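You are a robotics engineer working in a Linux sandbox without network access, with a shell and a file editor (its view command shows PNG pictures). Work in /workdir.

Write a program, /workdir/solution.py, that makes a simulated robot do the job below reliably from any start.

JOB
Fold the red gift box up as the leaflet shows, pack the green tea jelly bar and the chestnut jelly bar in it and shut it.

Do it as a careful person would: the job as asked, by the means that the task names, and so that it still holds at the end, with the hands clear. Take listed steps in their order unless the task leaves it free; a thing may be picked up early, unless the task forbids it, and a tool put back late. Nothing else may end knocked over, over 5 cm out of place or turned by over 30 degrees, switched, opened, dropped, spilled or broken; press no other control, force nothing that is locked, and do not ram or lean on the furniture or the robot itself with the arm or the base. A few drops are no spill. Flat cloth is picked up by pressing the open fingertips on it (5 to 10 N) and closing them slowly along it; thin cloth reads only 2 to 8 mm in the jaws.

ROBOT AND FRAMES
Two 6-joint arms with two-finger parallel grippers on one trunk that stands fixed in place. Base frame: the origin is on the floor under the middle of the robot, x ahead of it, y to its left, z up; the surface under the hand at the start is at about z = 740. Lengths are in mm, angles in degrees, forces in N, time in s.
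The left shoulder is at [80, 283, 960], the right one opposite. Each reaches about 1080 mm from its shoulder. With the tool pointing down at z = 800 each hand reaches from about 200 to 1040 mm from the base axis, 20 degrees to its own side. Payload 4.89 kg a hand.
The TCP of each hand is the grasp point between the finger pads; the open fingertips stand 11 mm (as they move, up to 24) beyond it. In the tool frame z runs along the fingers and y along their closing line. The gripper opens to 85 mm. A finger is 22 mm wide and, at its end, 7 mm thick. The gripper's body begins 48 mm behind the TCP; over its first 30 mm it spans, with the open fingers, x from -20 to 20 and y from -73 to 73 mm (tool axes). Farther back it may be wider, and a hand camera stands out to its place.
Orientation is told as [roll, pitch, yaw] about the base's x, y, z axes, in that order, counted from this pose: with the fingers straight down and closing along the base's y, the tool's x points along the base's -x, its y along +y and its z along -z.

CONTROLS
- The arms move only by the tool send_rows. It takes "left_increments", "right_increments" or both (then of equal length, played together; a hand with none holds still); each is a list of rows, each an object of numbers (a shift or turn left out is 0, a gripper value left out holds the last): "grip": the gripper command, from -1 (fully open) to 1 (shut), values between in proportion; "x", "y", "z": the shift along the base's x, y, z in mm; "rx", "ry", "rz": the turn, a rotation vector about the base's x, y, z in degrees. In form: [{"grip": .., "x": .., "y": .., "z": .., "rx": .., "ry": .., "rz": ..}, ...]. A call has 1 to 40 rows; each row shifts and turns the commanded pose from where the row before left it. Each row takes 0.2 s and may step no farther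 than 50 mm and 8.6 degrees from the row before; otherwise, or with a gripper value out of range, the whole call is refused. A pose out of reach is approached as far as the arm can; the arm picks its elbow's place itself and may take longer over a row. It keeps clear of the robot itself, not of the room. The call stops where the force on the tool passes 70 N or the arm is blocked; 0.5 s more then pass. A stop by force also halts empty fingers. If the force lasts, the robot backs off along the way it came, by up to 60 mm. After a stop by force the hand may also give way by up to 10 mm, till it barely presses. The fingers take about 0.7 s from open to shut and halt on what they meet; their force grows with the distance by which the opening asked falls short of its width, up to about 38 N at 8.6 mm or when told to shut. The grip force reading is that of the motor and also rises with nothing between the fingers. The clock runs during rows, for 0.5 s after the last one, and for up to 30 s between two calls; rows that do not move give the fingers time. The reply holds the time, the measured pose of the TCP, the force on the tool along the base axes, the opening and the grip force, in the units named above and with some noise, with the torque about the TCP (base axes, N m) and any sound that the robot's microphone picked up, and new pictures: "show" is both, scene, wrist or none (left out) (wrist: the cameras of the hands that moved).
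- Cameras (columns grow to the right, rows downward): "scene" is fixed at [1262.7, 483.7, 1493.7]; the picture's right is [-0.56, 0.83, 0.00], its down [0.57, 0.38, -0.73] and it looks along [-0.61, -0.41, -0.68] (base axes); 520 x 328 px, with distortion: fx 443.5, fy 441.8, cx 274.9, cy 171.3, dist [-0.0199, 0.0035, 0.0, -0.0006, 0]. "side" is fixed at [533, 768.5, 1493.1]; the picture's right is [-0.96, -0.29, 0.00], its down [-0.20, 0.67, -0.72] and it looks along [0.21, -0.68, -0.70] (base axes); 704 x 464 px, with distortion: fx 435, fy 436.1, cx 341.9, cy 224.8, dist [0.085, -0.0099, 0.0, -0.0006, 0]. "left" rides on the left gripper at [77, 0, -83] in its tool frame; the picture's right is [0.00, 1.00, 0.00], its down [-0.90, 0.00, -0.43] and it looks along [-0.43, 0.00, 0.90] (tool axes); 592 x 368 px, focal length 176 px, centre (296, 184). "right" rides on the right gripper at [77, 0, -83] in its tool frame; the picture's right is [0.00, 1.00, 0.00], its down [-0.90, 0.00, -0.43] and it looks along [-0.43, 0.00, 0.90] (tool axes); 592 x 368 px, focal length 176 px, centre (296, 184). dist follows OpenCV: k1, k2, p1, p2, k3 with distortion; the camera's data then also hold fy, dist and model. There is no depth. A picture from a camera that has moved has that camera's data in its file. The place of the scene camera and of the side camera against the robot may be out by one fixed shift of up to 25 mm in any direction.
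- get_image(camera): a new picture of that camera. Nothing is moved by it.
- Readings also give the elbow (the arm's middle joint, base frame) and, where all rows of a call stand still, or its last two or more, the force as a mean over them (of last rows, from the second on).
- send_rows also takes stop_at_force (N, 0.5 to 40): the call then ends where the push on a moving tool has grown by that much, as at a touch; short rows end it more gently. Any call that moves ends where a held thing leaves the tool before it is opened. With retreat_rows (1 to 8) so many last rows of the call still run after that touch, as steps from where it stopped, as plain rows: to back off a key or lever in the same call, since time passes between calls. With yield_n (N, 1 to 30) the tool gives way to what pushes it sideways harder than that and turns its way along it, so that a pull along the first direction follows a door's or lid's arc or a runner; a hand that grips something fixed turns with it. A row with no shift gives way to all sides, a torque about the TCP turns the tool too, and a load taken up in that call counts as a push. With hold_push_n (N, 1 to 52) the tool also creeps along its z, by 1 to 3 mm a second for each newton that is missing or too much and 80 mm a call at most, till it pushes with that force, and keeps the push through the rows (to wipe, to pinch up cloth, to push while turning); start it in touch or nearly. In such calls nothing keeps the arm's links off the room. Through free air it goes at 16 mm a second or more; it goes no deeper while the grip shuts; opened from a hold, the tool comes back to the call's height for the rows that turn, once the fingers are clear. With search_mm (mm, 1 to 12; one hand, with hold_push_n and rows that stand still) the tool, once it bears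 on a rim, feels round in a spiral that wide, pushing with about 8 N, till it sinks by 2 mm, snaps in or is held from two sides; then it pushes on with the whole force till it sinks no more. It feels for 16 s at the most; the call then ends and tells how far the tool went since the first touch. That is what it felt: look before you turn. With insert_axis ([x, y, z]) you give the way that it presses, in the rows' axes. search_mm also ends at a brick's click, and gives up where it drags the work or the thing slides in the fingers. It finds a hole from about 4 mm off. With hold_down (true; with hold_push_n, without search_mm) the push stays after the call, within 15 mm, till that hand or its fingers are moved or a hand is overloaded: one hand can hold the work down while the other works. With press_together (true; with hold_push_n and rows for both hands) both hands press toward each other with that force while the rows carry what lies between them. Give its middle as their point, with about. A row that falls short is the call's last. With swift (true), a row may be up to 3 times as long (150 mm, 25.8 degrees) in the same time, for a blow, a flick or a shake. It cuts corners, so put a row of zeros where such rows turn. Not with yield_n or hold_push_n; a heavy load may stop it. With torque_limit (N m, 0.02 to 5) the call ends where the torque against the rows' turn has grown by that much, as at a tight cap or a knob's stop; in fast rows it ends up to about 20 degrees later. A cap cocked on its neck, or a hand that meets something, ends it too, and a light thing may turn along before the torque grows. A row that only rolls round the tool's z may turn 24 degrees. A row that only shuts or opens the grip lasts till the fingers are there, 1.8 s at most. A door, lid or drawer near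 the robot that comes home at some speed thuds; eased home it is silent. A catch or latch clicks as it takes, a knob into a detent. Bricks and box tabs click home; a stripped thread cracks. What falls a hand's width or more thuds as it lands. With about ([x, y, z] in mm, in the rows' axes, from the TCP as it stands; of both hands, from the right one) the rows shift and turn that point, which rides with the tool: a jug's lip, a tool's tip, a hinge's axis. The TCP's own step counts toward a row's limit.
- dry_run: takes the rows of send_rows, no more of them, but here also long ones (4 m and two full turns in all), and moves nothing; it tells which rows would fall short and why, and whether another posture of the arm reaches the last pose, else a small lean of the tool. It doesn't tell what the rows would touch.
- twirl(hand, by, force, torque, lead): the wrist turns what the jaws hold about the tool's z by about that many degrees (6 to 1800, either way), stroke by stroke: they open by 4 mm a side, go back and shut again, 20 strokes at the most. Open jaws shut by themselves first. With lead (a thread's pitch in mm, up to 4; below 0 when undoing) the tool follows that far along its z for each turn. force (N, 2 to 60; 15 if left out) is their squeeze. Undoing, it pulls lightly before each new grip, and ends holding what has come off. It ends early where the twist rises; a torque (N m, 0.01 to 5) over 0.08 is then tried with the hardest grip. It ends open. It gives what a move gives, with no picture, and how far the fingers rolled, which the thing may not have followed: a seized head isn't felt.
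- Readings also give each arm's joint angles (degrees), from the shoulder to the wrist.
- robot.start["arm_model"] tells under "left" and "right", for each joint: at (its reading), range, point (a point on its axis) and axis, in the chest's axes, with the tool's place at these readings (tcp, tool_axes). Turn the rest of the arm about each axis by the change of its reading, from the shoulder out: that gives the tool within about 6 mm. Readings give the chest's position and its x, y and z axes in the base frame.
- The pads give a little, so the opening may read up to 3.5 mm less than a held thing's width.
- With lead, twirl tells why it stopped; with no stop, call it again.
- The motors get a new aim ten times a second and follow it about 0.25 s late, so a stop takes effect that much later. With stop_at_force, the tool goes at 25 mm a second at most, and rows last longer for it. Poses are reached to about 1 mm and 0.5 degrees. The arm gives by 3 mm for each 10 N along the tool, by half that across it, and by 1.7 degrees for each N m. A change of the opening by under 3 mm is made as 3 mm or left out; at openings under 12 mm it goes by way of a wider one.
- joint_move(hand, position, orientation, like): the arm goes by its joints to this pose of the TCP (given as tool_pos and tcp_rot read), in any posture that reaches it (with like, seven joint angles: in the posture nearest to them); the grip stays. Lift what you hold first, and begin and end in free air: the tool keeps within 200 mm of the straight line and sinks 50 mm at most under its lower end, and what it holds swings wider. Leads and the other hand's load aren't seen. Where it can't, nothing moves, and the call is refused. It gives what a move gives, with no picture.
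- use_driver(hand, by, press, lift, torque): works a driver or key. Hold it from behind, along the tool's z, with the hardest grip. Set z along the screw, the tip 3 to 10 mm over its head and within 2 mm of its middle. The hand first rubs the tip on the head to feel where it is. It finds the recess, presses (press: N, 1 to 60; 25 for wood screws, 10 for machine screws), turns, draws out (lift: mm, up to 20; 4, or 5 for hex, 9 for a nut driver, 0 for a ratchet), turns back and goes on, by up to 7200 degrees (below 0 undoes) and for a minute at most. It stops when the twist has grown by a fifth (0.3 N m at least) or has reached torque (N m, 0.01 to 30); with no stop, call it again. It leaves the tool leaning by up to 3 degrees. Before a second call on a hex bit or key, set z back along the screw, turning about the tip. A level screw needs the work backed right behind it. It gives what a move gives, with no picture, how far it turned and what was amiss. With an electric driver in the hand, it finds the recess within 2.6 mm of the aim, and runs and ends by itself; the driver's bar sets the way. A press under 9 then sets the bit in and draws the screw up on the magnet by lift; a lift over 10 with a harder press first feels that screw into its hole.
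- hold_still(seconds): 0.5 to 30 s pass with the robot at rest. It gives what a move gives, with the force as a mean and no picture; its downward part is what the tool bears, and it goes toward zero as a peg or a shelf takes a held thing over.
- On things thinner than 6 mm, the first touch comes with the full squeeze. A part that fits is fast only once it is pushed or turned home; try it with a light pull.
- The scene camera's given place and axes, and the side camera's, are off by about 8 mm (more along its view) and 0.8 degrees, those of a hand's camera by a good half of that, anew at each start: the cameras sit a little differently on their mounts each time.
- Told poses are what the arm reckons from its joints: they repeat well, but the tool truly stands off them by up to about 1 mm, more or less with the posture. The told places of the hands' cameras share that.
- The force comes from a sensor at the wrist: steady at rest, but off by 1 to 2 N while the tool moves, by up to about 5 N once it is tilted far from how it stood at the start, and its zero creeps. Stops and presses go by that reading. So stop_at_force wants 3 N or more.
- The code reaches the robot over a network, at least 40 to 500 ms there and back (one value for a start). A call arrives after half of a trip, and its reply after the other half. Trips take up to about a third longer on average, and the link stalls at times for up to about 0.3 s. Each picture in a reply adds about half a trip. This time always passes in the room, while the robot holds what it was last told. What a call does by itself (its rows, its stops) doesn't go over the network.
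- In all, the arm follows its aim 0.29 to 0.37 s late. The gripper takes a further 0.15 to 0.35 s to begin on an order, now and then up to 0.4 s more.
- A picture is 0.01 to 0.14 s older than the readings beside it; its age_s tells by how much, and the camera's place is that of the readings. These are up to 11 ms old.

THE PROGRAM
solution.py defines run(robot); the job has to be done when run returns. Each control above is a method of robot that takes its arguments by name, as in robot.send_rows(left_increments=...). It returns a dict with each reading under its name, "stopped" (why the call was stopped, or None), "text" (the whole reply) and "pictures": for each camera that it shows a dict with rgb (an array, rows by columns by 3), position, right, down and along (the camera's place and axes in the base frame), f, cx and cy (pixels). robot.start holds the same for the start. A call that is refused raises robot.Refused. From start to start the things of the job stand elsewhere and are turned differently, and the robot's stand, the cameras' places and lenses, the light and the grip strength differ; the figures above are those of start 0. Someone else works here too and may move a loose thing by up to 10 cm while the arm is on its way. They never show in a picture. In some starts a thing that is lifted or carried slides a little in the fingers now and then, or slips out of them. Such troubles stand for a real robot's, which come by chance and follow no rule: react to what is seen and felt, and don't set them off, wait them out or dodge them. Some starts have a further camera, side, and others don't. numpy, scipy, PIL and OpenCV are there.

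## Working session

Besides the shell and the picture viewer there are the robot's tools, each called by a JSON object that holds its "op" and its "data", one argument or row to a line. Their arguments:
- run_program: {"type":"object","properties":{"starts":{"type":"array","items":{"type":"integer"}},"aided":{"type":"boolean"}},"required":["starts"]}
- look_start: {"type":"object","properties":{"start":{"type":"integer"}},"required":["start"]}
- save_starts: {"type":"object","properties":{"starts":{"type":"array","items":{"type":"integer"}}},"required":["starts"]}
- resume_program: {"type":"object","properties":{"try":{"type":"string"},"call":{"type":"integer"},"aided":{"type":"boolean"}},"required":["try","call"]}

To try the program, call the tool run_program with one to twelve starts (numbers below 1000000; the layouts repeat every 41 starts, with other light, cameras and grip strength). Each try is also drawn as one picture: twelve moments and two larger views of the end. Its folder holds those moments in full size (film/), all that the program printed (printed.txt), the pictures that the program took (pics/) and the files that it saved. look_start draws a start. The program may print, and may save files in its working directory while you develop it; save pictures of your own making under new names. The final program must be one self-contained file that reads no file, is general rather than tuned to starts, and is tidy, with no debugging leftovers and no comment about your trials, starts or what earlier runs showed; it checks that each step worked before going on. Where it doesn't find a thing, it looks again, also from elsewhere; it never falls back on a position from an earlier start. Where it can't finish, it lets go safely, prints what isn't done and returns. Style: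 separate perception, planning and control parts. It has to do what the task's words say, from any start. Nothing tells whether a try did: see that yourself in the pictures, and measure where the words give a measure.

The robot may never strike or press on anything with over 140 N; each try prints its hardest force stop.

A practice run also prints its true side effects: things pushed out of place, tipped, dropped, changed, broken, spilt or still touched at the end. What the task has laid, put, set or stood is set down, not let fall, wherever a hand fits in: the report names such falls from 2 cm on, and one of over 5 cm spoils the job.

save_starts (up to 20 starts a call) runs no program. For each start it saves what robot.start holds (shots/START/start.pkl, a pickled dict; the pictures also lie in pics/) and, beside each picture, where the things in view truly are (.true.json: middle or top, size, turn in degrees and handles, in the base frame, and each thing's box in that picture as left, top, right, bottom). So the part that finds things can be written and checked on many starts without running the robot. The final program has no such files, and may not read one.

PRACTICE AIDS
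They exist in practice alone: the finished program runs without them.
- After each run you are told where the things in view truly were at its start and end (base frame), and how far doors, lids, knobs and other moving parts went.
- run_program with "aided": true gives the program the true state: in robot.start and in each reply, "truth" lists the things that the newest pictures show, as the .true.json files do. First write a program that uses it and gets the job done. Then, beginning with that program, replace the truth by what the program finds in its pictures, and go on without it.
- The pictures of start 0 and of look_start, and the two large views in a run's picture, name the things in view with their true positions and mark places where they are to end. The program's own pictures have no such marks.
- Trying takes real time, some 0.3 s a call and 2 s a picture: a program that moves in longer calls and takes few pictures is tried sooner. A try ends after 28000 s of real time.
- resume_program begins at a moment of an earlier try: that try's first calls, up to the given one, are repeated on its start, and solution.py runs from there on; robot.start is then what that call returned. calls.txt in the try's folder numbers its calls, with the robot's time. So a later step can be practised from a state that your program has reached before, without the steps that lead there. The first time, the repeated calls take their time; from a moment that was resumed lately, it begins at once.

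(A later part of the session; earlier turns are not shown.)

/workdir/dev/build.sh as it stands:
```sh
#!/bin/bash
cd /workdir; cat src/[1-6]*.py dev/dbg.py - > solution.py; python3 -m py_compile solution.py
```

```bash
cd /workdir && cat src/40_plan.py src/50_hands.py
```

```text
# ======================================================================================
# Planning: where the box is to lie, and the paths of the hands. A path is a list of
# (TCP position, tool axes[, opening]) in the base frame. Nothing here moves the robot.
# ======================================================================================

SQUARE = -90.0                          # the box's yaw with its front toward the robot
EASY_X = 590.0                          # where both hands get at the box best
SHOULDER = vec(80, 283, 960)            # the left one
UPRIGHT_REACH = 850.0                   # from it, of a hand that points straight down at a bar
SLOT, BESIDE = 35.0, 195.0              # from the box's middle: a bar in its place, and with room round it outside
RIGHT, BACK = vec(1, 0, 0), vec(0, 1, 0)


def tip(gap=0.0):
    """The point between the fingertips' ends, in the tool frame, at an opening."""
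    return vec(0, 0, np.sqrt(57.5 ** 2 - (gap / 2 - 5.7) ** 2) - 33.2)


TIP = tip()


def tool_axes(camera, up=UP):
    """Tool axes with the fingers pointing against `up` and the camera toward `camera`."""
    z = -np.asarray(up, float) / np.linalg.norm(up)
    x = camera - z * (camera @ z)
    x = x / np.linalg.norm(x)
    return np.stack([x, np.cross(z, x), z], 1)


def outward(side, lean=0.0):
    """Tool axes in the box frame, with the camera and the lean toward the hand's own side."""
    return tool_axes(side * RIGHT, vec(side * sin(lean), 0, cos(lean)))


def overview_pose(side, x, height, y=220):
    return vec(x, -side * y, height + 390), DOWN, 85


def look_pose(side, middle):
    return Frame(middle, SQUARE).pose((side * 110, 0, 215), outward(side, 30), TIP, 0)


def reaching_pose(side, point):
    """The shut fingers on a point, leaning toward their shoulder so as to reach far."""
    return Frame(point, 0).pose((0, 0, 0), tool_axes(vec(-0.3, -side, 0), vec(-0.25, -0.15 * side, 1)), TIP, 0)


class Places:
    """Where the box lies for each stage, between the table's edge and what stands behind."""

    def __init__(self, table, height):
        def behind(y):
            return table.far(y + np.arange(-100, 101, CELL)).min()

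        y = max(np.arange(-60, 61, 20), key=lambda y: min(behind(y) - table.near, 500) - 0.2 * abs(y))
        near, far = table.near, behind(y)
        if far - near > 478:
            tray = min(max(EASY_X, near + 190), far - 298)
        else:
            tray = min(near + 139, far - 298)   # the inner wall's edge stands well out over the table's
        lid = min(far - 365, max(EASY_X - 55, near + 38))
        shut = max(lid, min(EASY_X - 30, far - 275))
        self.tray, self.lid, self.shut = (Frame((x, y, height), SQUARE) for x in (tray, lid, shut))


def blank_rim():
    """Points along the convex outline of the flat blank."""
    corners = cv2.convexHull(np.concatenate(box_parts({}))[:, :2].astype(np.float32))[:, 0]
    rim = np.concatenate([np.linspace(a, b, 12) for a, b in zip(corners, np.roll(corners, -1, 0))])
    return np.pad(rim, ((0, 0), (0, 1)))


def sweep(start, goal, table):
    """The frames through which the flat blank is slid and turned to the goal."""
    middle, rim, angle = vec(0, 55, 0), blank_rim(), wrap(goal.yaw - start.yaw)
    angle += np.clip(0.4 * angle, -9, 9)    # the fingertips slip a little
    frames = [start]
    for share in np.linspace(0, 1, int(abs(angle) / 8) + 3)[1:]:
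        yaw = start.yaw + share * angle
        origin = (1 - share) * start.to_base(middle) + share * goal.to_base(middle) - turn(yaw) @ middle
        points = Frame(origin, yaw).to_base(rim)
        origin[0] += min(max(0.0, table.near - points[:, 0].min()), (table.far(points[:, 1]) - points[:, 0]).min() - 15)
        frames.append(Frame(origin, yaw))
    return frames


def sweep_paths(frames):
    """The paths of both hands' fingertips on the blank, for one stroke; half way they lie abreast."""
    if abs(frames[-1].yaw - frames[0].yaw) > 110:
        frames = frames[:len(frames) // 2 + 1]
    to_box = frames[len(frames) // 2].axes.T
    return {hand: [reaching_pose(side, frame.to_base(to_box @ vec(0, -104 * side, CARD))) for frame in frames]
            for side, hand in HAND.items()}


def raised(path, height):
    return [(position + height * UP, *rest) for position, *rest in path]


def leeway(points, frames, places):
    """How far points keep from the blank on its way and from where the fingers work beside the box."""
    gaps = []
    for frame, width in [(frame, 143) for frame in frames] + [(places.tray, 190), (places.lid, 190)]:
        beyond = np.abs(frame.from_base(points)[..., :2] - (0, 55)) - (width, 229)
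        gaps.append(np.linalg.norm(np.maximum(beyond, 0), axis=-1))
    return np.min(gaps, 0)


def parking_place(side, bar, frames, places, table):
    """The nearest place on the bar's own side where it is out of the way."""
    spots = map_cells(places.tray.to_base((side * 400, 30, 0)), 170)[::2, ::2].reshape(-1, 3)
    cost = (np.linalg.norm(spots - bar.origin, axis=1) + 10 * np.maximum(0, 90 - leeway(spots, frames, places))
            + 20 * np.maximum(0, 70 - table.room(spots)))
    return Frame(spots[cost.argmin()], SQUARE)


def as_gripped(side, bar):
    """The bar's frame, turned by half a turn where that takes the camera away from the table's middle."""
    easy = SQUARE + 35 * side
    return Frame(bar.origin, easy + wrap(bar.yaw - easy, 180))


def bar_pose(bar, height, *gap):
    """The hand on a bar whose underside is that high."""
    return bar.pose((0, 0, 8 + height), tool_axes(-BACK), tip(BAR[0]), *gap)


def bar_slot(box, side):
    return Frame(box.to_base((side * SLOT, 2, 0)), box.yaw)


def in_box(bar, box):
    return np.all(np.abs(box.from_base(bar.origin)[:2]) < (91, 64))


def easier_place(side, bar, box, walls, askew):
    """Where to drag a bar that is too far off, too close to a wall or askew; None if it can be gripped."""
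    def around(x, y):
        return box.from_base(bar.to_base(slab(_across((x, -y), (x, y)), 0)))[:, :2]

    from_shoulder = (bar.origin - SHOULDER * (1, -side, 1)) * (1, 1, 0)
    distance, (x, y, _) = np.linalg.norm(from_shoulder), box.from_base(bar.origin)
    if distance > UPRIGHT_REACH:
        return bar.origin - from_shoulder * (1 - (UPRIGHT_REACH - 50) / distance)
    if walls and in_box(bar, box):
        hemmed_in = side * x < 28 or np.any(np.abs(around(39, 11) - (0, 2)) > (86, 57))
        return bar_slot(box, side).origin if askew or hemmed_in else None
    hemmed_in = walls and np.all(np.abs(around(75, 20) - (0, 85)) < (95, 155), 1).any()
    return box.to_base((np.sign(x) * max(BESIDE, abs(x) + 40), y, 0)) if askew or hemmed_in else None


def fence_path(box, side):
    """A hand goes down beside the box, so that it stays where it is while a bar is dragged in it."""
    return [reaching_pose(side, box.to_base((side * x, 0, z))) for x, z in ((135, 190), (125, 20), (106, 20))]


def carry_path(bar, box, side):
    """Takes a bar low over the table to the box, and over its wall to above its place."""
    def abreast(x, height):
        return bar_pose(Frame(box.to_base((x, 2, 0)), box.yaw), height)

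    start, slot = box.from_base(bar.origin)[0], side * SLOT
    if in_box(bar, box):
        return [bar_pose(bar, 12), abreast(slot, 12)]
    beside = np.sign(start) * BESIDE
    return [bar_pose(bar, 12), abreast(np.sign(start) * max(abs(start), BESIDE), 12), abreast(beside, 12),
            abreast(beside, 66), abreast(slot, 66)]


class Panel:
    """The paths that raise a panel lying on the table, with the narrow face of the shut fingers."""

    def __init__(self, box, edge, out, depth):
        self.box, self.edge, self.out, self.depth = box, vec(*edge, 0), out, depth
        self.axes, self.lead, self.clear = tool_axes(out), TIP - vec(11, 0, 0), depth + 35

    def at(self, beyond, height):
        return self.box.pose(self.edge + beyond * self.out + height * UP, self.axes, self.lead, 0)

    def on_arc(self, angle, short, sink=0.0):
        """The fingertip at an angle round the crease, that much short of the panel's edge."""
        radius = self.depth - short
        return self.at(radius * cos(angle) - self.depth, radius * sin(angle) - sink)

    def flick(self, top):
        """Lifts the edge by friction until the crease gives, so that it stays a little off the table."""
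        return [self.at(self.depth * (cos(a) - 1) - 4.5 + 1.5 * a / top, self.depth * sin(a))
                for a in (0, 3, 9, *np.linspace(16, top, int(top / 8) - 1))]

    def fold(self, peak):
        """Folds the raised panel over to the peak, for card springs back by about half."""
        path = [self.at(4, 1), self.at(-1.8, 1)] + [self.on_arc(a, 2, 6) for a in (12, 17, 23, 30, 37, 45)]
        path += [self.on_arc(60, 8, 3), self.on_arc(75, 11)]
        path += [self.on_arc(a, 8, -1) for a in np.arange(90, peak, 15)] + [self.on_arc(peak, 7, -1)] * 2
        return path + [self.on_arc(a, 7, -2) for a in np.arange(peak - 20, 80, -20)] + [
            self.at(30 - self.depth, self.depth + 12), self.at(30 - self.depth, self.clear)]


def ear_path(box, side, end, stand):
    """Folds an ear (end: -1 front, 1 back) of a side that stands at that angle.

    The jaws turn it in like a fork, then pinch it against the side to set the crease.
    """
    up, inward = vec(side * cos(stand), 0, sin(stand)), vec(-side * sin(stand), 0, cos(stand))
    hinge, away = vec(side * 91, end * 62.25, CARD / 2), end * BACK

    def jaws(beyond, inside, height, gap, twist):
        axes = tool_axes(-away * cos(twist) - inward * sin(twist), up)
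        return box.pose(hinge + height * up + beyond * away + inside * inward, axes, TIP, gap)

    def fork(angle, height=28, gap=5):
        return jaws(42 * cos(angle), 42 * sin(angle), height, gap, angle)

    def tongs(beyond, gap, clear=6, height=26):
        return jaws(beyond, gap / 2 - clear, height, gap, 90 - 90 * end)

    path = [jaws(31, -17, 85, 62, 14), jaws(31, -17, 28, 62, 14), jaws(33, -12, 28, 42, 14), jaws(36, -5, 28, 26, 14),
            jaws(39, 3, 28, 14, 14), fork(14), fork(14)]
    path += [fork(a) for a in (*range(21, 125, 8), *range(125, 70, -8))]
    path += [fork(70, 28, 20), fork(70, 80, 20), tongs(47, 53, 17, 80)]
    path += [tongs(47, 53, 17), tongs(20, 53, 17), tongs(0, 53, 17), tongs(-12, 44, 15), tongs(-24, 32, 9)]
    path += [tongs(-28, 24, 5), tongs(-28, 16, 3)] + [tongs(-28, 10, 1)] * 5
    path += [tongs(-28, 18, 1), tongs(-28, 26, 0), tongs(-28, 34, 0), tongs(-20, 42, 0), tongs(0, 42, 1),
             tongs(18, 42, 3), tongs(18, 42, 3, 85)]
    return path


FRONT_GAP = 46                          # of the jaws that bring the front wall up


def front_path(box):
    """The right hand folds the raised inner wall over, brings the front wall up and turns to straddle it."""
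    corner = tip(FRONT_GAP) + vec(-11, -FRONT_GAP / 2 - 3.5, 0)

    def at(y, z, camera=-BACK):
        return box.pose((29, y, z), tool_axes(camera), corner, FRONT_GAP)

    def on_arc(angle, radius, sink):
        return at(-119 - radius * cos(angle), radius * sin(angle) - sink)

    def on_inner_wall(wall):
        y, z = vec(-64.5, CARD / 2) + sum(length * vec(-cos(wall + angle), sin(wall + angle))
                                          for length, angle in ((52, 0), (5, 15), (36, 83)))
        return at(y, z)

    path = [at(-178, 8), at(-178, 3), at(-171, 3)] + [on_arc(a, 51, 6) for a in (12, 17, 23, 30, 37, 45)]
    path += [on_arc(60, 44, 3), on_arc(75, 39, 0), on_arc(88, 38, 0)]
    return path + [on_inner_wall(a) for a in np.linspace(16, 90, 14)] + [at(-25, 62), at(-25, 62, RIGHT)]


def creased_front_path(box, start):
    """Brings up a front wall that has sprung back to that angle, with the lower finger of leaning jaws."""
    def at(wall, lean, above=0.0):
        axes = tool_axes(RIGHT, vec(0, -sin(lean), cos(lean)))
        point = (40, -66 - 46 * cos(wall), 46 * sin(wall) + above)
        return box.pose(point, axes, tip(FRONT_GAP) + (0, FRONT_GAP / 2, 0), FRONT_GAP)

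    start = max(start - 25, 12)
    return [at(start, 38, 110), at(start, 38)] + [at(wall, 38) for wall in np.linspace(start, 90, 10)] + [at(90, 0)]


def straddle_path(box, stages):
    """The right hand's jaws across the front wall, from (outer finger's y, inner finger's y, height)."""
    return [box.pose((40, (outer + inner) / 2, z), outward(1), tip(inner - outer), inner - outer)
            for outer, inner, z in stages for _ in range(2)]


def ridge_pose(box, height, x=-55):
    """The left hand's shut fingers across the top of the front wall, tipped so as to bear on the inner wall."""
    return box.pose((x, -60, height), tool_axes(-BACK, vec(-0.5, 0.18, 1)), TIP + (0, 7, 0), 0)


def lid_point(x, wall, lid, along, inside=0.0):
    """A point of the lid, for the folds of the back wall and of the lid."""
    def ray(angle):
        return vec(0, cos(angle), sin(angle))
    return vec(x, 64.5, CARD / 2) + 52.1 * ray(wall) + along * ray(wall + lid) + inside * ray(wall + lid + 90)


def wing_pose(box, wall, gap, above=0.0):
    """The right hand on the right wing, which serves as a handle for the back wall.

    It starts leaning away from the robot, the less the farther off the box is.
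    """
    slope = np.interp(box.origin[0], (400, 590), (48, 68)) + 0.93 * wall
    point = lid_point(87.5, wall, 0, 62, 15) + above * UP
    return box.pose(point, tool_axes(-BACK, vec(0, cos(slope), sin(slope))), TIP, gap)


def lid_pose(box, wall, lid, x=68, along=None):
    """The right hand's shut fingers, from the side, against the lid's outer face.

    They bear close to the lid's crease until the back wall stands, or the wings would catch on the ears.
    """
    axes = tool_axes(-BACK, vec(sin(60), 0, cos(60)))
    normal = vec(0, sin(wall + lid), -cos(wall + lid))
    depth = min(axes @ vec(a, b, -c) @ normal for a in (-11, 11) for b in (-7, 7) for c in (0, 22))
    along = along or np.interp(lid, (10, 30, 45, 54, 58), (8, 18, 32, 58, 82))
    return box.pose(lid_point(x, wall, lid, along, depth - CARD / 2), axes, TIP, 0)


def lid_paths(box, wall, lid):
    """The right hand goes beside the open lid; then under it, to stand the back wall up and tip the lid over."""
    wall, lid = np.clip(wall, 26, 80), np.clip(lid, 10, 45)
    entry = lid_pose(box, wall - 6, 0, x=130, along=35)
    return raised([entry], 130) + [entry], (
        [lid_pose(box, wall - 6, 0, along=35)] + [lid_pose(box, a, lid, along=8) for a in np.linspace(wall + 10, 90, 11)]
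        + [lid_pose(box, 90, a) for a in np.linspace(lid, 60, 15)])


def stop_pose(box, off=0.0, height=30):
    """The left hand's shut fingers against the front wall, in line with the right hand's push."""
    return box.pose((60, -65.5 - off, height), tool_axes(-BACK, vec(0, -0.65, 1)), TIP - (11, 0, 0), 0)


def tuck_pose(box, lid, flap, along=30, off=0.0):
    """The left hand's shut fingers against the flap's outer face."""
    angle = 90 + lid + flap
    point = (lid_point(-5, 90, lid, 122.1) + along * vec(0, cos(angle), sin(angle))
             + (CARD / 2 + off) * vec(0, sin(angle), -cos(angle)))
    return box.pose(point, tool_axes(-BACK, vec(-0.1, -0.5, 1)), TIP - (11, 0, 0), 0)


# ======================================================================================
# Control: paths become rows for the arms.
# ======================================================================================

def between(start, path, step, turn_step):
    """Fills a path of (position, axes[, opening]) with poses one row apart."""
    (here, axes), poses = start, []
    for there, new_axes, *gap in path:
        twist = Rotation.from_matrix(new_axes @ axes.T).as_rotvec(degrees=True)
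        count = int(max(1, np.ceil(np.linalg.norm(there - here) / step - 1e-6),
                        np.ceil(np.linalg.norm(twist) / turn_step - 1e-6)))
        for part in np.arange(1, count + 1) / count:
            turned = Rotation.from_rotvec(part * twist, degrees=True).as_matrix() @ axes
            poses.append((here + part * (there - here), turned, *gap))
        here, axes = there, new_axes
    return poses


def rows_along(start, poses):
    (here, axes), rows = start, []
    for there, new_axes, *gap in poses:
        twist = Rotation.from_matrix(new_axes @ axes.T).as_rotvec(degrees=True)
        rows.append(dict(zip(("x", "y", "z", "rx", "ry", "rz"), map(float, (*(there - here), *twist)))))
        if gap:
            rows[-1]["grip"] = float(np.clip(1 - gap[0] / 42.5, -1, 1))
        here, axes = there, new_axes
    return rows


class Hands:
    """Turns paths into rows and keeps track of what the arms were told."""

    def __init__(self, robot):
        self.robot, self.reply = robot, robot.start
        self.aim = {hand: self.pose(hand) for hand in HAND.values()}
        self.clicks = 0

    def pose(self, hand):
        tilt = Rotation.from_euler("xyz", self.reply[hand + "_tcp_rot"], degrees=True)
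        return vec(*self.reply[hand + "_tool_pos"]), tilt.as_matrix() @ DOWN

    def point(self, hand, tool_point):
        position, axes = self.pose(hand)
        return position + axes @ tool_point

    def force(self, hand):
        return vec(*self.reply[hand + "_wrist_force"])

    def gap(self, hand):
        return self.reply[hand + "_finger_gap"]

    def move_both(self, paths, step=45.0, turn_step=8.4, rest=0, settle=False, restarts=3, exact=True, **options):
        """Plays a path for each hand named; tells whether a touch ended it.

        With settle the path ends in free air, and the next one starts from the pose measured there.
        Card that leaves the jaws ends a call; the path is then taken up again, that many times.
        Without exact it may end as near as the arm gets.
        """
        rest = max(rest, 2 * settle)
        left = {hand: between(self.aim[hand], path, step, turn_step) for hand, path in paths.items()}
        while True:
            count = min(40, max(map(len, left.values())) + rest)
            rows = {hand + "_increments": (rows_along(self.aim[hand], poses) + [{"x": 0.0}] * 40)[:count]
                    for hand, poses in left.items()}
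            self.reply = self.robot.send_rows(**rows, **options)
            self.clicks += str(self.reply.get("heard", "")).count("click")
            stopped = self.reply["stopped"] or ""
            if "left the tool" in stopped and restarts:
                restarts -= 1
                done = int(re.search(r"row (\d+)", stopped).group(1))
                self.aim.update({hand: self.pose(hand) for hand in paths})
                left = {hand: between(self.aim[hand], poses[min(done, len(poses)) - 1:], step, turn_step)
                        for hand, poses in left.items()}
                continue
            if stopped:
                self.aim.update({hand: self.pose(hand) for hand in paths})
                if "stop_at_force" in options:
                    return True
                raise Failed("the arm met something: " + stopped)
            short = [str(why) for key, why in self.reply.items() if "out of reach" in key]
            if short:
                self.aim.update({hand: self.pose(hand) for hand in paths})
                if exact:
                    raise Failed("the arm cannot get there: " + short[0])
                return False
            for hand, poses in left.items():
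                if poses:
                    self.aim[hand] = poses[:count][-1][:2]
                self._follow(hand, options.get("hold_push_n"), options.get("insert_axis"))
            left = {hand: poses[count:] for hand, poses in left.items()}
            if not any(left.values()):
                break
        if settle:
            self.aim.update({hand: self.pose(hand) for hand in paths})
        return False

    def _follow(self, hand, push, way):
        """Corrects the aim where the robot crept on by itself or fell short."""
        (aim, axes), there = self.aim[hand], self.pose(hand)[0]
        if push:
            way = vec(*way)
            give = (0.15 + 0.15 * (way @ axes[:, 2]) ** 2) * max(0.0, -self.force(hand) @ way)
            self.aim[hand] = (aim + way * ((there - aim) @ way + give), axes)

    def move(self, hand, path, **options):
        return self.move_both({hand: path}, **options)

    def shift(self, hand, by, **options):
        here, axes = self.aim[hand]
        return self.move(hand, [(here + by, axes)], **options)

    def touch(self, hand, by, force=3.0):
        """Moves slowly till the hand meets something; tells whether it did."""
        axes = self.aim[hand][1]
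        met = self.shift(hand, by, step=2.0, stop_at_force=force)
        self.aim[hand] = (self.aim[hand][0], axes)
        return met

    def push(self, hand, way, newtons, path=(), rest=0, **options):
        """Keeps up a push along `way` while the hand follows the path."""
        self.move(hand, path, rest=rest, hold_push_n=newtons, insert_axis=[float(v) for v in way], **options)
        return -self.force(hand) @ way

    def press(self, hand, newtons):
        """Presses straight down and keeps pressing while the other hand works."""
        return self.push(hand, -UP, newtons, rest=5, hold_down=True)

    def pictures(self, hands):
        """A new picture from each of these hands, which are at rest."""
        return [View(hand, self.robot.get_image(camera=hand)["pictures"][hand]) for hand in hands]
```

```bash
cd /workdir && sed -n 1,290p src/60_job.py
```

```text
# ======================================================================================
# The job: each step is done, looked at, and done again if it did not work.
# ======================================================================================

TRIES = 3


class Job:
    def __init__(self, robot):
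        self.hands, self.eyes = Hands(robot), Eyes(ROUGH_TABLE_HEIGHT)
        self.table = self.places = self.box = None
        self.folds, self.bars, self.askew = {}, {}, set()

    def steps(self):
        return [
            ("find the box and the bars", self.survey),
            ("lay the blank square to the robot", self.lay_out),
            ("fold the left side up", lambda: self.fold_side(-1)),
            ("fold the right side up", lambda: self.fold_side(1)),
            ("fold the left ears in", lambda: self.fold_ears(-1)),
            ("fold the right ears in", lambda: self.fold_ears(1)),
            ("fold the front wall over and lock its tabs", self.fold_front),
            ("crease the left wing", lambda: self.fold_wing(-1)),
            ("crease the right wing", lambda: self.fold_wing(1)),
            ("crease the flap", self.fold_flap),
            ("fold the back wall up", self.fold_back),
            ("pack the " + BARS[-1][0], lambda: self.pack(-1)),
            ("pack the " + BARS[1][0], lambda: self.pack(-1, 1)),
            ("shut the lid", self.shut),
        ]

    # ---- looking

    def view_from(self, poses):
        paths = {HAND[side]: [pose] for side, pose in poses.items()}
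        self.hands.move_both(paths, settle=True, exact=False)
        return self.hands.pictures(paths)

    def overview(self, x=None, y=220):
        x = self.table.near + 270 if x is None else x
        return self.view_from({side: overview_pose(side, x, self.eyes.height, y) for side in HAND})

    def other_views(self):
        """Pictures of the whole table, from one place after another."""
        for ahead, y in ((270, 220), (170, 330), (380, 300)):
            yield self.overview(self.table.near + ahead, y)

    def find_anywhere(self, views, folds):
        middle = (700, 0) if self.table is None else (self.table.near + 280, 0)
        yaws = SQUARE + np.arange(-60, 61, 4) if folds else np.arange(-180, 180, 4)
        return self.eyes.search(views, box_parts(folds), "red", middle, 360, yaws)

    def look(self, sides=HAND, hoped=None, feared=None):
        """Finds the box anew; given the folds' angles that may have come about, it also sees what they are."""
        guesses = [{**self.folds, **angles} for angles in (hoped, feared) if angles] + [dict(self.folds)]

        def best(views, anywhere):
            fits = []
            for folds in guesses:
                start = self.find_anywhere(views, folds) if anywhere else self.box
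                found = start and self.eyes.box(views, start, folds, list(hoped or ()))
                if found:
                    fits.append((self.eyes.agreement + 0.02 * (folds is guesses[0]), found, folds))
            return max(fits, key=lambda fit: fit[0], default=None)

        middle = self.box.to_base((0, 20 if self.folds.get("back wall") else 55, 0))
        middle[0] = min(middle[0], self.places.tray.origin[0] + 100)
        fit = best(self.view_from({side: look_pose(side, middle) for side in sides}), False)
        if fit is None and len(sides) == 2:
            fit = next(filter(None, (best(views, True) for views in self.other_views())), None)
        if fit is None:
            raise Failed("the box is not to be seen as it should be")
        _, self.box, self.folds = fit

    def find_bar(self, side, views=None):
        """Finds a bar anywhere on the table; one whose shape does not fit from anywhere lies askew."""
        def seen_in(views, rough=False):
            return self.eyes.bar(views, BARS[side][1], (self.table.near + 320, -side * 200), 400,
                                 lambda points: self.table.room(points) > 10, rough)

        self.askew.discard(side)
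        bar = views and seen_in(views) or next(filter(None, map(seen_in, self.other_views())), None)
        if bar is None:
            self.askew.add(side)
            bar = seen_in(self.overview(), rough=True)
        if bar is None:
            raise Failed(f"the {BARS[side][0]} is not to be seen")
        self.bars[side] = bar

    def survey(self):
        """Maps the table, feels its height, and learns from the flat blank how the cameras sit."""
        hands, eyes = self.hands, self.eyes
        hands.move_both({hand: [(vec(*here[:2], eyes.height + 390), axes)] for hand, (here, axes) in hands.aim.items()})
        for stations in (((470, 220), (700, 220)), ((420, 330), (600, 150), (780, 300)), ((520, 160), (660, 360))):
            far = [view for x, y in stations for view in self.overview(x, y)]
            blank = self.find_anywhere(far, {})
            blank = blank and eyes.calibrate(far, blank)
            if not blank:
                continue
            self.table = eyes.table(far, blank)
            middle = blank.to_base((0, 55, 0))
            middle[:2] = min(middle[0], self.table.near + 300), np.clip(middle[1], -80, 80)
            near = self.view_from({side: look_pose(side, middle) for side in HAND})
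            blank = eyes.calibrate(far + near, blank)
            if blank and self.feel_table(blank):
                self.box = eyes.calibrate(far + near, blank, felt=True)
                if self.box:
                    self.table = eyes.table(far, self.box)
                    self.places = Places(self.table, eyes.height)
                    return
        raise Failed("the flat box is not to be seen")

    def feel_table(self, blank):
        """Touches the blank's floor; tells whether it was at about the height seen."""
        hands, eyes = self.hands, self.eyes
        spot = blank.origin
        side = -1 if spot[1] > 0 else 1
        above = [Frame(spot, SQUARE).pose((0, 0, z), outward(side), TIP, 0) for z in (120, 40)]
        hands.move_both({HAND[side]: above, HAND[-side]: [overview_pose(-side, 550, eyes.height, 420)]}, settle=True)
        hands.shift(HAND[side], -26 * UP, step=5.0, stop_at_force=4)
        met = hands.touch(HAND[side], -30 * UP)
        felt = hands.point(HAND[side], TIP)[2] - CARD
        hands.move(HAND[side], above[:1], settle=True)
        if met and abs(felt - eyes.height) < 14:
            eyes.height = felt
            return True
        return False

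    # ---- trying again

    def back_off(self):
        """Sets down a bar that is held, loosens the jaws and takes both hands up."""
        hands, paths = self.hands, {}
        for hand in HAND.values():
            hands.aim[hand] = hands.pose(hand)
            if self.holds_bar(hand):
                hands.shift(hand, -90 * UP, step=5, stop_at_force=4, exact=False)
            here, axes = hands.aim[hand]
            gap = hands.gap(hand) + (12 if hands.reply[hand + "_grip_force"] > 5 else 0)
            paths[hand] = [(here, axes, gap)] * 4 + [(vec(*here[:2], max(here[2], self.eyes.height + 190)), axes)]
        hands.move_both(paths, step=25, settle=True, exact=False)

    def until(self, done, action, check, tries=TRIES):
        for _ in range(tries):
            if done():
                return
            try:
                action()
            except Failed as trouble:
                print("Backing off:", trouble)
                self.back_off()
            check()
        if not done():
            raise Failed("it did not work in several tries")

    def fold(self, action, wanted, along=None, sprung=None):
        """Does a fold till it shows.

        wanted holds (least, expected, most) for each angle, along the angles that change with them,
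        and sprung the angles to which the card goes back if it does not catch.
        """
        def done():
            return all(least <= self.folds.get(name, 0) <= most for name, (least, _, most) in wanted.items())

        hoped = {**{name: angles[1] for name, angles in wanted.items()}, **(along or {})}
        self.until(done, action, lambda: self.look(hoped=hoped, feared=sprung))

    # ---- laying the blank out

    def lay_out(self):
        def in_the_way():
            frames = sweep(self.box, self.places.tray, self.table)
            return [side for side, bar in self.bars.items()
                    if leeway(bar.to_base(bar_parts()[0]), frames, self.places).min() < 12]

        def done():
            goal = self.places.tray
            return (abs(wrap(self.box.yaw - goal.yaw)) < 4.5 and np.linalg.norm(self.box.origin - goal.origin) < 25
                    and not in_the_way())

        def action():
            frames, blocking = sweep(self.box, self.places.tray, self.table), in_the_way()
            for side in blocking:
                self.park(side, parking_place(side, self.bars[side], frames, self.places, self.table))
            if not blocking:
                self.slide_blank(frames)

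        def check():
            for views in self.other_views():
                found = self.find_anywhere(views, {})
                found = found and self.eyes.box(views, found, {})
                if found:
                    self.box = found
                    for side in BARS:
                        self.find_bar(side, views)
                    return
            raise Failed("the flat box is not to be seen")

        check()
        self.until(done, action, check, tries=12)

    def slide_blank(self, frames):
        """Presses both hands' fingertips on the blank, which then slides over the mat with them."""
        hands, paths = self.hands, sweep_paths(frames)
        hands.move_both({hand: raised(path[:1], 170) for hand, path in paths.items()}, settle=True, exact=False)
        found = self.eyes.box(hands.pictures(paths), self.box, {})
        if found is None or np.linalg.norm(found.origin - self.box.origin) > 10:
            raise Failed("the blank is not where it was")
        hands.move_both({hand: raised(path[:1], 12) for hand, path in paths.items()})
        heights = dict.fromkeys(paths, -1.0)
        for _ in range(2):
            hands.move_both({hand: raised(path[:1], heights[hand]) for hand, path in paths.items()}, step=4, rest=2)
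            for hand in paths:
                heights[hand] += GIVE * (hands.force(hand)[2] - 13)
        if min(hands.force(hand)[2] for hand in paths) < 6:
            raise Failed("the fingers met no card")
        hands.move_both({hand: raised(path, heights[hand]) for hand, path in paths.items()}, step=30)
        hands.move_both({hand: raised(path[-1:], 120) for hand, path in paths.items()})

    # ---- bars

    def easier_place(self, side):
        return easier_place(side, self.bars[side], self.box, bool(self.folds), side in self.askew)

    def within_grasp(self, side):
        """Tells whether a bar can be gripped; if not, draws it to an easier place with the fingertips on its top."""
        hands, hand, start, goal = self.hands, HAND[side], self.bars[side].origin, self.easier_place(side)
        if goal is None:
            return True
        fence = fence_path(self.box, -side) if self.folds and in_box(self.bars[side], self.box) else None
        if fence:
            hands.move(HAND[-side], fence, step=25, rest=1)
        hands.move(hand, [reaching_pose(side, start + 190 * UP)], settle=True, exact=False)
        hands.move(hand, [reaching_pose(side, start + 70 * UP)], settle=True)
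        if hands.touch(hand, -52 * UP):
            hands.push(hand, -UP, 6, rest=4)
            here, axes = hands.aim[hand]
            hands.push(hand, -UP, 6, [(here + 1.1 * (goal - start), axes)], step=6)
        hands.shift(hand, 110 * UP, settle=True, exact=False)
        if fence:
            hands.move(HAND[-side], fence[::-1])
        return False

    def pick(self, side):
        """Grips a bar across its width, after a look from right above it; gives its frame as gripped."""
        hands, hand, (name, colour) = self.hands, HAND[side], BARS[side]
        bar, height = as_gripped(side, self.bars[side]), 70
        gap = 60 if self.folds and in_box(bar, self.box) else 72
        hands.move(hand, [bar_pose(bar, 170, 85)], exact=False)
        for _ in range(2 * TRIES):
            if self.easier_place(side) is not None:
                raise Failed(f"the fingers cannot get at the {name}")
            seen = self.eyes.bar(self.view_from({side: bar_pose(bar, height, gap)}), colour, bar.origin, 130)
            if seen is None:
                raise Failed(f"the {name} is not where it was")
            before, bar, self.bars[side] = bar, as_gripped(side, seen), seen
            moved = np.linalg.norm(bar.origin - before.origin) > 12
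            if height < 70 and not moved:
                break
            height = 70 if moved else 26
            if moved:
                hands.move(hand, [bar_pose(before, height, gap)])
        hands.move(hand, [bar_pose(bar, 26, gap)], rest=1)
        if hands.move(hand, [bar_pose(bar, 0)], step=5, stop_at_force=8):
            raise Failed(f"the fingers came down on something at the {name}")
        hands.move(hand, [bar_pose(bar, 0, 48)], rest=5)
        self.check_grip(hand)
        return bar

    def holds_bar(self, hand):
        return 48.5 < self.hands.gap(hand) < 57 and self.hands.reply[hand + "_grip_force"] > 5

    def check_grip(self, hand):
        if not self.holds_bar(hand):
            raise Failed("the bar is not in the jaws")

    def carry(self, hand, path, place):
        """Carries the bar to above a place and sets it down; if it cannot, brings it back out over the wall."""
        hands = self.hands
        try:
            hands.move(hand, path, step=30, rest=1, restarts=0)
            self.check_grip(hand)
            if hands.move(hand, [bar_pose(place, 10)], step=5, stop_at_force=5, restarts=0):
                self.check_grip(hand)
                if hands.aim[hand][0][2] > bar_pose(place, 18)[0][2]:
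                    raise Failed("the bar came down on something")
        except Failed:
            here, axes = hands.aim[hand]
```

```bash
cd /workdir && sed -n 290,540p src/60_job.py; cat src/70_run.py; cat dev/mk.sh; cat dev/dbg.py
```

```text
            here, axes = hands.aim[hand]
            if self.holds_bar(hand) and here[2] > bar_pose(place, 18)[0][2]:
                hands.move(hand, [(vec(*here[:2], path[-1][0][2]), axes), *path[-2:-4:-1]], step=30, restarts=0)
            raise
        self.set_down(hand, bar_pose(place, 0))

    def set_down(self, hand, pose):
        hands = self.hands
        hands.move(hand, [(pose[0] - 5 * UP, pose[1])], step=2, stop_at_force=3, restarts=0)
        hands.move(hand, [(*hands.aim[hand], 58)], rest=3)
        hands.shift(hand, 110 * UP, step=25, exact=False)

    def park(self, side, place):
        if self.within_grasp(side):
            bar = self.pick(side)
            self.carry(HAND[side], [bar_pose(bar, 12), bar_pose(place, 12)], place)

    def packed(self, side):
        """Tells whether a bar lies flat on the box's floor, clear of the flap and the wings."""
        corners = self.box.from_base(self.bars[side].to_base(bar_parts()[0]))
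        return (side not in self.askew and (side * corners[:, 0]).min() > 0
                and np.all(np.abs(corners[:, :2] - (0, 2)) < (80, 57)))

    def pack(self, *sides):
        """Packs the last of these bars and sees to it that all of them lie in the box."""
        hands, fallen = self.hands, set()

        def amiss():
            return [side for side in sides if side in fallen or not self.packed(side)]

        def action():
            side = amiss()[0]
            self.look()
            if self.within_grasp(side):
                bar = self.pick(side)
                fallen.add(side)            # unless it is set down
                self.carry(HAND[side], carry_path(bar, self.box, side), bar_slot(self.box, side))
                fallen.discard(side)

        def check():
            self.look()
            slot = bar_slot(self.box, sides[-1])
            hands.move(HAND[sides[-1]], [bar_pose(slot, 190, 85)])
            views = self.view_from({sides[-1]: bar_pose(slot, 130, 85)})
            for side in sides:
                self.find_bar(side, views)

        try:
            self.until(lambda: not amiss(), action, check, tries=9)
        except Failed:
            if not all(map(self.packed, sides)):
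                raise

    # ---- folding

    def hold(self, side, spot, place, lean=(0.36, 0)):
        """One hand presses the box down at a spot and slides it to its place; the other takes a last look."""
        hands, hand = self.hands, HAND[side]
        axes, spot = tool_axes(side * RIGHT, vec(side * lean[0], lean[1], 1)), vec(*spot, 0)
        hands.move(hand, [self.box.pose(spot + z * UP, axes, TIP, 0) for z in (140, 75)], rest=1)
        self.look([-side])
        hands.move(hand, [self.box.pose(spot + z * UP, axes, TIP) for z in (75, 13)])
        if not hands.touch(hand, -16 * UP, 4):
            raise Failed("the fingers met no card")
        way = self.slide(hand, place)
        hands.press(hand, 24)
        self.look([-side])
        if np.linalg.norm((self.box.from_base(hands.point(hand, TIP)) - spot)[:2]) > 12 + 0.5 * way:
            raise Failed("the box is not held where it should be")

    def slide(self, hand, place):
        """Slides the box to a place with the fingertips that touch it; tells how far that is."""
        hands, way = self.hands, (place.origin - self.box.origin) * (1, 1, 0)
        length = np.linalg.norm(way)
        if length > 6:
            hands.push(hand, -UP, 14, rest=4)
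            here, axes = hands.aim[hand]
            there = here + 1.25 * way       # the fingertips slip a little
            hands.move(hand, [(there + 1.5 * way / length, axes)] * 2 + [(there, axes)], step=15)
            self.box = Frame(self.box.origin + way, self.box.yaw)
        return length

    def let_go(self, side):
        self.hands.shift(HAND[side], 125 * UP)

    def flick(self, hand, panel, top=40):
        """Feels for the table and the panel's edge, then lifts the edge."""
        hands = self.hands

        def fingertip():
            return self.box.from_base(hands.point(hand, panel.lead)) - panel.edge

        def resistance():
            return (hands.force(hand) - free) @ self.box.axes @ panel.out

        hands.move(hand, [panel.at(5, panel.clear), panel.at(5, 7)], settle=True)
        free = hands.force(hand)
        on_table = hands.move(hand, [panel.at(5, -4)], step=2, stop_at_force=3)
        panel.edge[2] += fingertip()[2]     # lower than the card, where that stands out over the table's edge
        sink = 1.5 if on_table else 0
        for _ in range(TRIES):
            for reach in (4, 7, 10):
                hands.move(hand, [panel.at(5, -sink)] * (reach == 4) + [panel.at(-reach, -sink)], step=4, rest=1)
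                if resistance() > 7:
                    break
            else:
                raise Failed("the fingers met no edge")
            panel.edge += (fingertip() @ panel.out + 0.6) * panel.out
            hands.move(hand, panel.flick(top))
            lifted = resistance() > 1.5
            hands.move(hand, [panel.at(8, panel.depth * sin(top)), panel.at(8, 6)], settle=True)
            if lifted:
                return
        raise Failed("the edge did not come up")

    def raise_panel(self, side, name, panel, peak):
        if self.folds.get(name, 0) < 10:
            self.flick(HAND[side], panel)
        else:
            self.hands.move(HAND[side], [panel.at(8, panel.clear), panel.at(8, 6)], settle=True)
        self.hands.move(HAND[side], panel.fold(peak))
        self.let_go(-side)

    def fold_side(self, side):
        name = HAND[side] + " side"

        def action():
            self.hold(-side, (-side * 25, 0), self.places.tray)
            self.raise_panel(side, name, Panel(self.box, (side * 143, 0), side * RIGHT, 52), 180)
        self.fold(action, {name: (75, 86, 100)}, {f"{HAND[side]} {end} ear": -38 for end in ("front", "back")})

    def fold_ears(self, side):
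        ears = {1: HAND[side] + " back ear", -1: HAND[side] + " front ear"}

        def action():
            self.hold(-side, (-side * 25, 0), self.box)
            for end, name in ears.items():
                if self.folds[name] < 80:
                    self.hands.move(HAND[side], ear_path(self.box, side, end, 86))
            self.let_go(-side)
        self.fold(action, {name: (80, 92, 106) for name in ears.values()}, {HAND[side] + " side": 86})

    def fold_front(self):
        hands = self.hands

        def action():
            self.hold(-1, (0, 45), self.places.tray, lean=(0.3, 0.27))
            wall, top, inner = (self.folds.get(name, 0) for name in ("front wall", "wall top", "inner wall"))
            panel = Panel(self.box, (0, -172), -BACK, 53)
            hands.move("right", [self.box.pose((70, -160, 110), panel.axes, TIP)])
            if wall + top + inner < 10:
                self.flick("right", panel, top=50)
                self.box = Frame(self.box.to_base((0, panel.edge[1] + 172, 0)), self.box.yaw)
            box = self.box
            if wall + top + inner < 115:
                hands.move("right", [panel.at(8, 6)] + front_path(box))
                hands.move("right", straddle_path(box, [(-73, -28, 52)]), step=6)
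            else:
                hands.move("right", creased_front_path(box, wall), step=25)
            hands.move("right", straddle_path(box, [(-65.5, -27, 45), (-65.5, -35, 35)]), step=6)
            here, axes = hands.aim["left"]
            hands.move("left", [(here + 95 * UP, axes), ridge_pose(box, 125, -100)], settle=True)
            hands.move("right", straddle_path(box, [(-65.5, -44, 28), (-65.5, -52, 23), (-65.5, -58, 21)]), step=6)
            hands.move("left", [ridge_pose(box, 75), ridge_pose(box, 61)], settle=True)
            self.lock_tabs(box)
            hands.move("left", [ridge_pose(box, 75), ridge_pose(box, 140, -120)])
            hands.move("right", straddle_path(box, [(-75, -45, 21), (-75, -45, 21), (-75, -45, 120)]))

        self.fold(action, {"front wall": (84, 90, 96), "wall top": (60, 87, 115), "inner wall": (70, 92, 120)},
                  {f"{hand} side": 89 for hand in HAND.values()}, {"front wall": 51, "wall top": 38, "inner wall": 72})
        self.folds.update({f"{hand} front ear": 90 for hand in HAND.values()})

    def lock_tabs(self, box):
        """Presses the wall down while the jaws narrow it, till the tabs click into the floor."""
        hands, heard = self.hands, self.hands.clicks
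        for loose, tight in ((7.5, 4.4), (6.0, 2.5), (9.0, 5.5)):
            for gap, heights in ((loose, (50, 47, 45)), (tight, (44, 42, 40))):
                hands.move("right", [(*hands.aim["right"], gap)], rest=2)
                for height in heights:
                    hands.move("left", [ridge_pose(box, height)], step=4, rest=1)
                    if hands.clicks >= heard + 2:
                        return
                    if hands.force("left")[2] > 32:
                        break
            hands.move("left", [ridge_pose(box, 60)], step=6)
            hands.move("right", [(*hands.aim["right"], 14)], rest=2)

    def fold_wing(self, side):
        name = HAND[side] + " wing"

        def action():
            self.hold(-side, (-side * 25, 180), self.places.lid)
            self.raise_panel(side, name, Panel(self.box, (side * 133.5, 194), side * RIGHT, 46), 180)
        self.fold(action, {name: (80, 92, 105)})

    def fold_flap(self):
        def action():
            self.hold(-1, (-25, 180), self.places.lid)
            panel = Panel(self.box, (20, 283.5), BACK, 44.8)
            self.hands.move("right", [self.box.pose((110, 265, 105), panel.axes, TIP)])
            self.raise_panel(1, "flap", panel, 120)
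            self.hands.shift("right", self.box.axes @ vec(100, -30, 60))
        self.fold(action, {"flap": (45, 62, 90)})

    def fold_back(self):
        hands = self.hands

        def action():
            self.hold(-1, (-25, 0), self.places.lid, lean=(0.36, -0.2))
            box, start = self.box, self.folds.get("back wall", 0)
            hands.move("right", [wing_pose(box, start, 26, 110), wing_pose(box, start, 26, 50)], settle=True)
            hands.move("right", [wing_pose(box, start, gap) for gap in (26, 12, 0)], step=20, rest=3)
            hands.move("right", [wing_pose(box, wall, 0) for wall in (*np.arange(start, 90, 5), *range(90, 44, -5))]
                       + [wing_pose(box, 45, 24)] * 4 + [wing_pose(box, 45, 24, 70)], settle=True)
            hands.shift("right", box.axes @ vec(60, -40, 30))
            self.slide("left", self.places.shut)
            self.let_go(-1)
        self.fold(action, {"back wall": (22, 35, 75)}, {"lid": 0})

    def shut(self):
        hands = self.hands

        def action():
            self.look()
            box = self.box
            beside, over = lid_paths(box, self.folds["back wall"], self.folds["lid"])
            hands.move_both({"right": beside, "left": [stop_pose(box, 25, 150), stop_pose(box, 15)]}, settle=True)
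            hands.move("left", [stop_pose(box)], step=8)
            hands.move("right", over, step=20)
            hands.move("left", [stop_pose(box, 45, 35), stop_pose(box, 50, 160), tuck_pose(box, 60, 50, off=45),
                                tuck_pose(box, 60, 50, off=12)], settle=True)
            hands.move("left", [tuck_pose(box, 60, flap) for flap in range(50, 117, 11)])
            stages = [(62, 116, 30), (64, 116, 30), (67, 116, 30), (70, 116, 30), (73, 114, 24), (76, 108, 18)]
            hands.move_both({"right": [lid_pose(box, 90, stage[0]) for stage in stages],
                             "left": [tuck_pose(box, *stage) for stage in stages]})
            hands.move("left", [tuck_pose(box, 76, 108, 18, off=15), tuck_pose(box, 60, 50, off=50)])
            hands.move("right", [lid_pose(box, 90, lid) for lid in (80, 84, 88, 91)], step=3, rest=1, stop_at_force=8)
            hands.shift("right", 90 * UP, step=15)

        self.fold(action, {"back wall": (84, 89, 95), "lid": (85, 91, 98), "flap": (75, 88, 105)},
                  sprung={"back wall": 48, "lid": 34, "flap": 48})
        self.overview()


def run(robot):
    job = Job(robot)
    steps = job.steps()
    for index, (what, step) in enumerate(steps):
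        try:
            step()
        except (Failed, robot.Refused) as trouble:
            print(f"Could not {what}: {trouble}.")
            print("Not done:", "; ".join(name for name, _ in steps[index:]) + ".")
            try:
                job.back_off()
            except (Failed, robot.Refused) as trouble:
                print("The hands are not clear:", trouble)
            return
    print("The box is folded, both bars are in it and the lid is shut.")
#!/bin/bash
# mk.sh [last]  |  mk.sh RUN first [last]
cd /workdir
if [ $# -ge 2 ]; then read n st < runs/$1/state$2.txt; echo "resume $1 at call $n"
printf 'def run(robot):\n    dev_run(robot,"%s",%s,%s,%s)\n' "$st" $2 ${3:-99} $n | dev/build.sh
else printf 'def run(robot):\n    dev_run(robot,last=%s)\n' ${1:-99} | dev/build.sh; fi


# ---- development only
import pickle,zlib,base64,time
np.set_printoptions(suppress=True,precision=1,linewidth=200)
SH={'left front ear':'LF','right front ear':'RF','left back ear':'LB','right back ear':'RB','left side':'LS','right side':'RS','front wall':'FW','wall top':'WT','inner wall':'IW','back wall':'BW','lid':'LID','flap':'FL','left wing':'LW','right wing':'RW'}
TRUTH={}
LOG=open('log.txt','w')
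def take(r):
    t=r.get('truth') or []
    if isinstance(t,dict): t=t.get('things',[])
    for x in t: TRUTH[x['name'].replace('red gift box ','').replace('lid wing','wing').replace('lid flap','flap')]=x
class Spy:
    def __init__(s,robot,n=0): s.r=robot; s.start=robot.start; s.Refused=robot.Refused; s.n=n; s.t=0; take(robot.start)
    def __getattr__(s,name):
        f=getattr(s.r,name)
        def call(**kw):
            r=f(**kw); s.n+=1; take(r); s.t=r.get('clock',s.t)
            if name=='send_rows':
                line=f"{s.n} t={r['clock']}"
                for h in ('left','right'):
                    if h+'_increments' in kw: line+=f" {h[0]}[{len(kw[h+'_increments'])}] {r[h+'_tool_pos']} F{r[h+'_wrist_force']} g{r[h+'_finger_gap']}/{r[h+'_grip_force']}"
                    else: line+=f" ({h[0]} F{r[h+'_wrist_force']})"
                extra=[l for l in r['text'].split('\n') if not l.startswith(('left_','right_','clock','chest','truth')) and 'joints allow' not in l and l.strip()]
                LOG.write(line+' '+' | '.join(extra)[:260].replace('the force on the tool changed by as much as was asked; the commanded pose now lies on the row\'s line, as far along as the tool got','F')+'\n'); LOG.flush()
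                if s.watch: s.show()
            else:
                LOG.write(f"{s.n} {name} {kw if len(str(kw))<80 else ''}\n")
                if name=='get_image': s.pic[kw['camera']]=(s.n,r['pictures'][kw['camera']])
            return r
        return call
    pic={}; watch=None
    def show(s):
        TRUTH.clear()
        for c in s.watch: r=s.r.get_image(camera=c); s.n+=1; take(r)
        b=TRUTH.get('red gift box')
        LOG.write('     T '+' '.join(f"{v}={TRUTH[k]['now']:.0f}" for k,v in SH.items() if k in TRUTH and abs(TRUTH[k]['now'])>1.5)+(f" {b['centre']} {b['yaw']}" if b else '')+f" gaps {r.get('left_finger_gap')} {r.get('right_finger_gap')}\n")
def dev_run(robot,state=None,first=0,last=99,call=0,test=None):
    spy=Spy(robot,call); job=Job(spy)
    if state:
        d=pickle.loads(zlib.decompress(base64.b64decode(state)))
        job.eyes.height,job.eyes.mounts,job.folds=d['height'],d['mounts'],d['folds']
        job.box=Frame(*d['box']); job.bars={k:Frame(*v) for k,v in d['bars'].items()}
        job.table=Table(d['corner'],d['free']); job.places=Places(job.table,job.eyes.height)
    box0,bar0=job.eyes.box,job.eyes.bar
    def box(views,frame,folds,unsure=()):
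        before=dict(folds); r=box0(views,frame,folds,unsure); b=TRUTH.get('red gift box')
        pickle.dump(dict(pics={v.hand:spy.pic[v.hand][1] for v in views},frame=(frame.origin,frame.yaw),folds=before,unsure=list(unsure),height=job.eyes.height,mounts=job.eyes.mounts,truth=dict(TRUTH)),open(f'look{spy.n:03d}.pkl','wb'))
        line=f"  look{spy.n} "+('none' if r is None else f"{r.origin[:2]} {r.yaw:.1f} a={job.eyes.agreement:.2f}")
        if r and b: line+=f" err{r.origin[:2]-b['centre'][:2]} {wrap(r.yaw-b['yaw']):.1f}"
        line+=' '+' '.join(f"{SH[k]}={folds.get(k,0):.0f}"+(f"/{TRUTH[k]['now']:.0f}" if k in TRUTH else '') for k in unsure)
        LOG.write(line+'\n'); return r
    def bar(views,colour,*a,**k):
        r=bar0(views,colour,*a,**k); b=TRUTH.get({c:n for n,c in BARS.values()}[colour])
        LOG.write(f"  bar{spy.n} {colour} "+('none' if r is None else f"{r.origin[:2]} {r.yaw:.1f} a={job.eyes.agreement:.2f}")+(f" err{r.origin[:2]-b['centre'][:2]} {wrap(r.yaw-b['yaw'],180):.1f}" if r and b else '')+'\n'); return r
    job.eyes.box,job.eyes.bar=box,bar
    job.spy=spy
    if test and not test(job): LOG.close(); return
    for i,(what,step) in enumerate(job.steps()):
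        if not first<=i<=last: continue
        LOG.write(f"== {i} {what} after call {spy.n} t={spy.t}\n")
        if i:
            d=dict(height=job.eyes.height,mounts=job.eyes.mounts,folds=job.folds,box=(job.box.origin,job.box.yaw),bars={k:(v.origin,v.yaw) for k,v in job.bars.items()},corner=job.table.corner,free=job.table.clearance>0)
            open(f'state{i}.txt','w').write(f"{spy.n} "+base64.b64encode(zlib.compress(pickle.dumps(d))).decode())
        try: step()
        except Failed as e:
            print('FAILED',i,what,e,'call',spy.n); LOG.write(f'FAILED {e}\n'); break
        if i==0: LOG.write(f"  height {job.eyes.height:.1f} near {job.table.near} places {job.places.tray.origin} {job.places.lid.origin} {job.places.shut.origin} {job.eyes.mounts}\n")
    LOG.close()
```

```bash
cd /workdir && dev/mk.sh && python -c "import solution" && ls runs | tail -3
```

```text
050_start32
050_start4
050_start9
```

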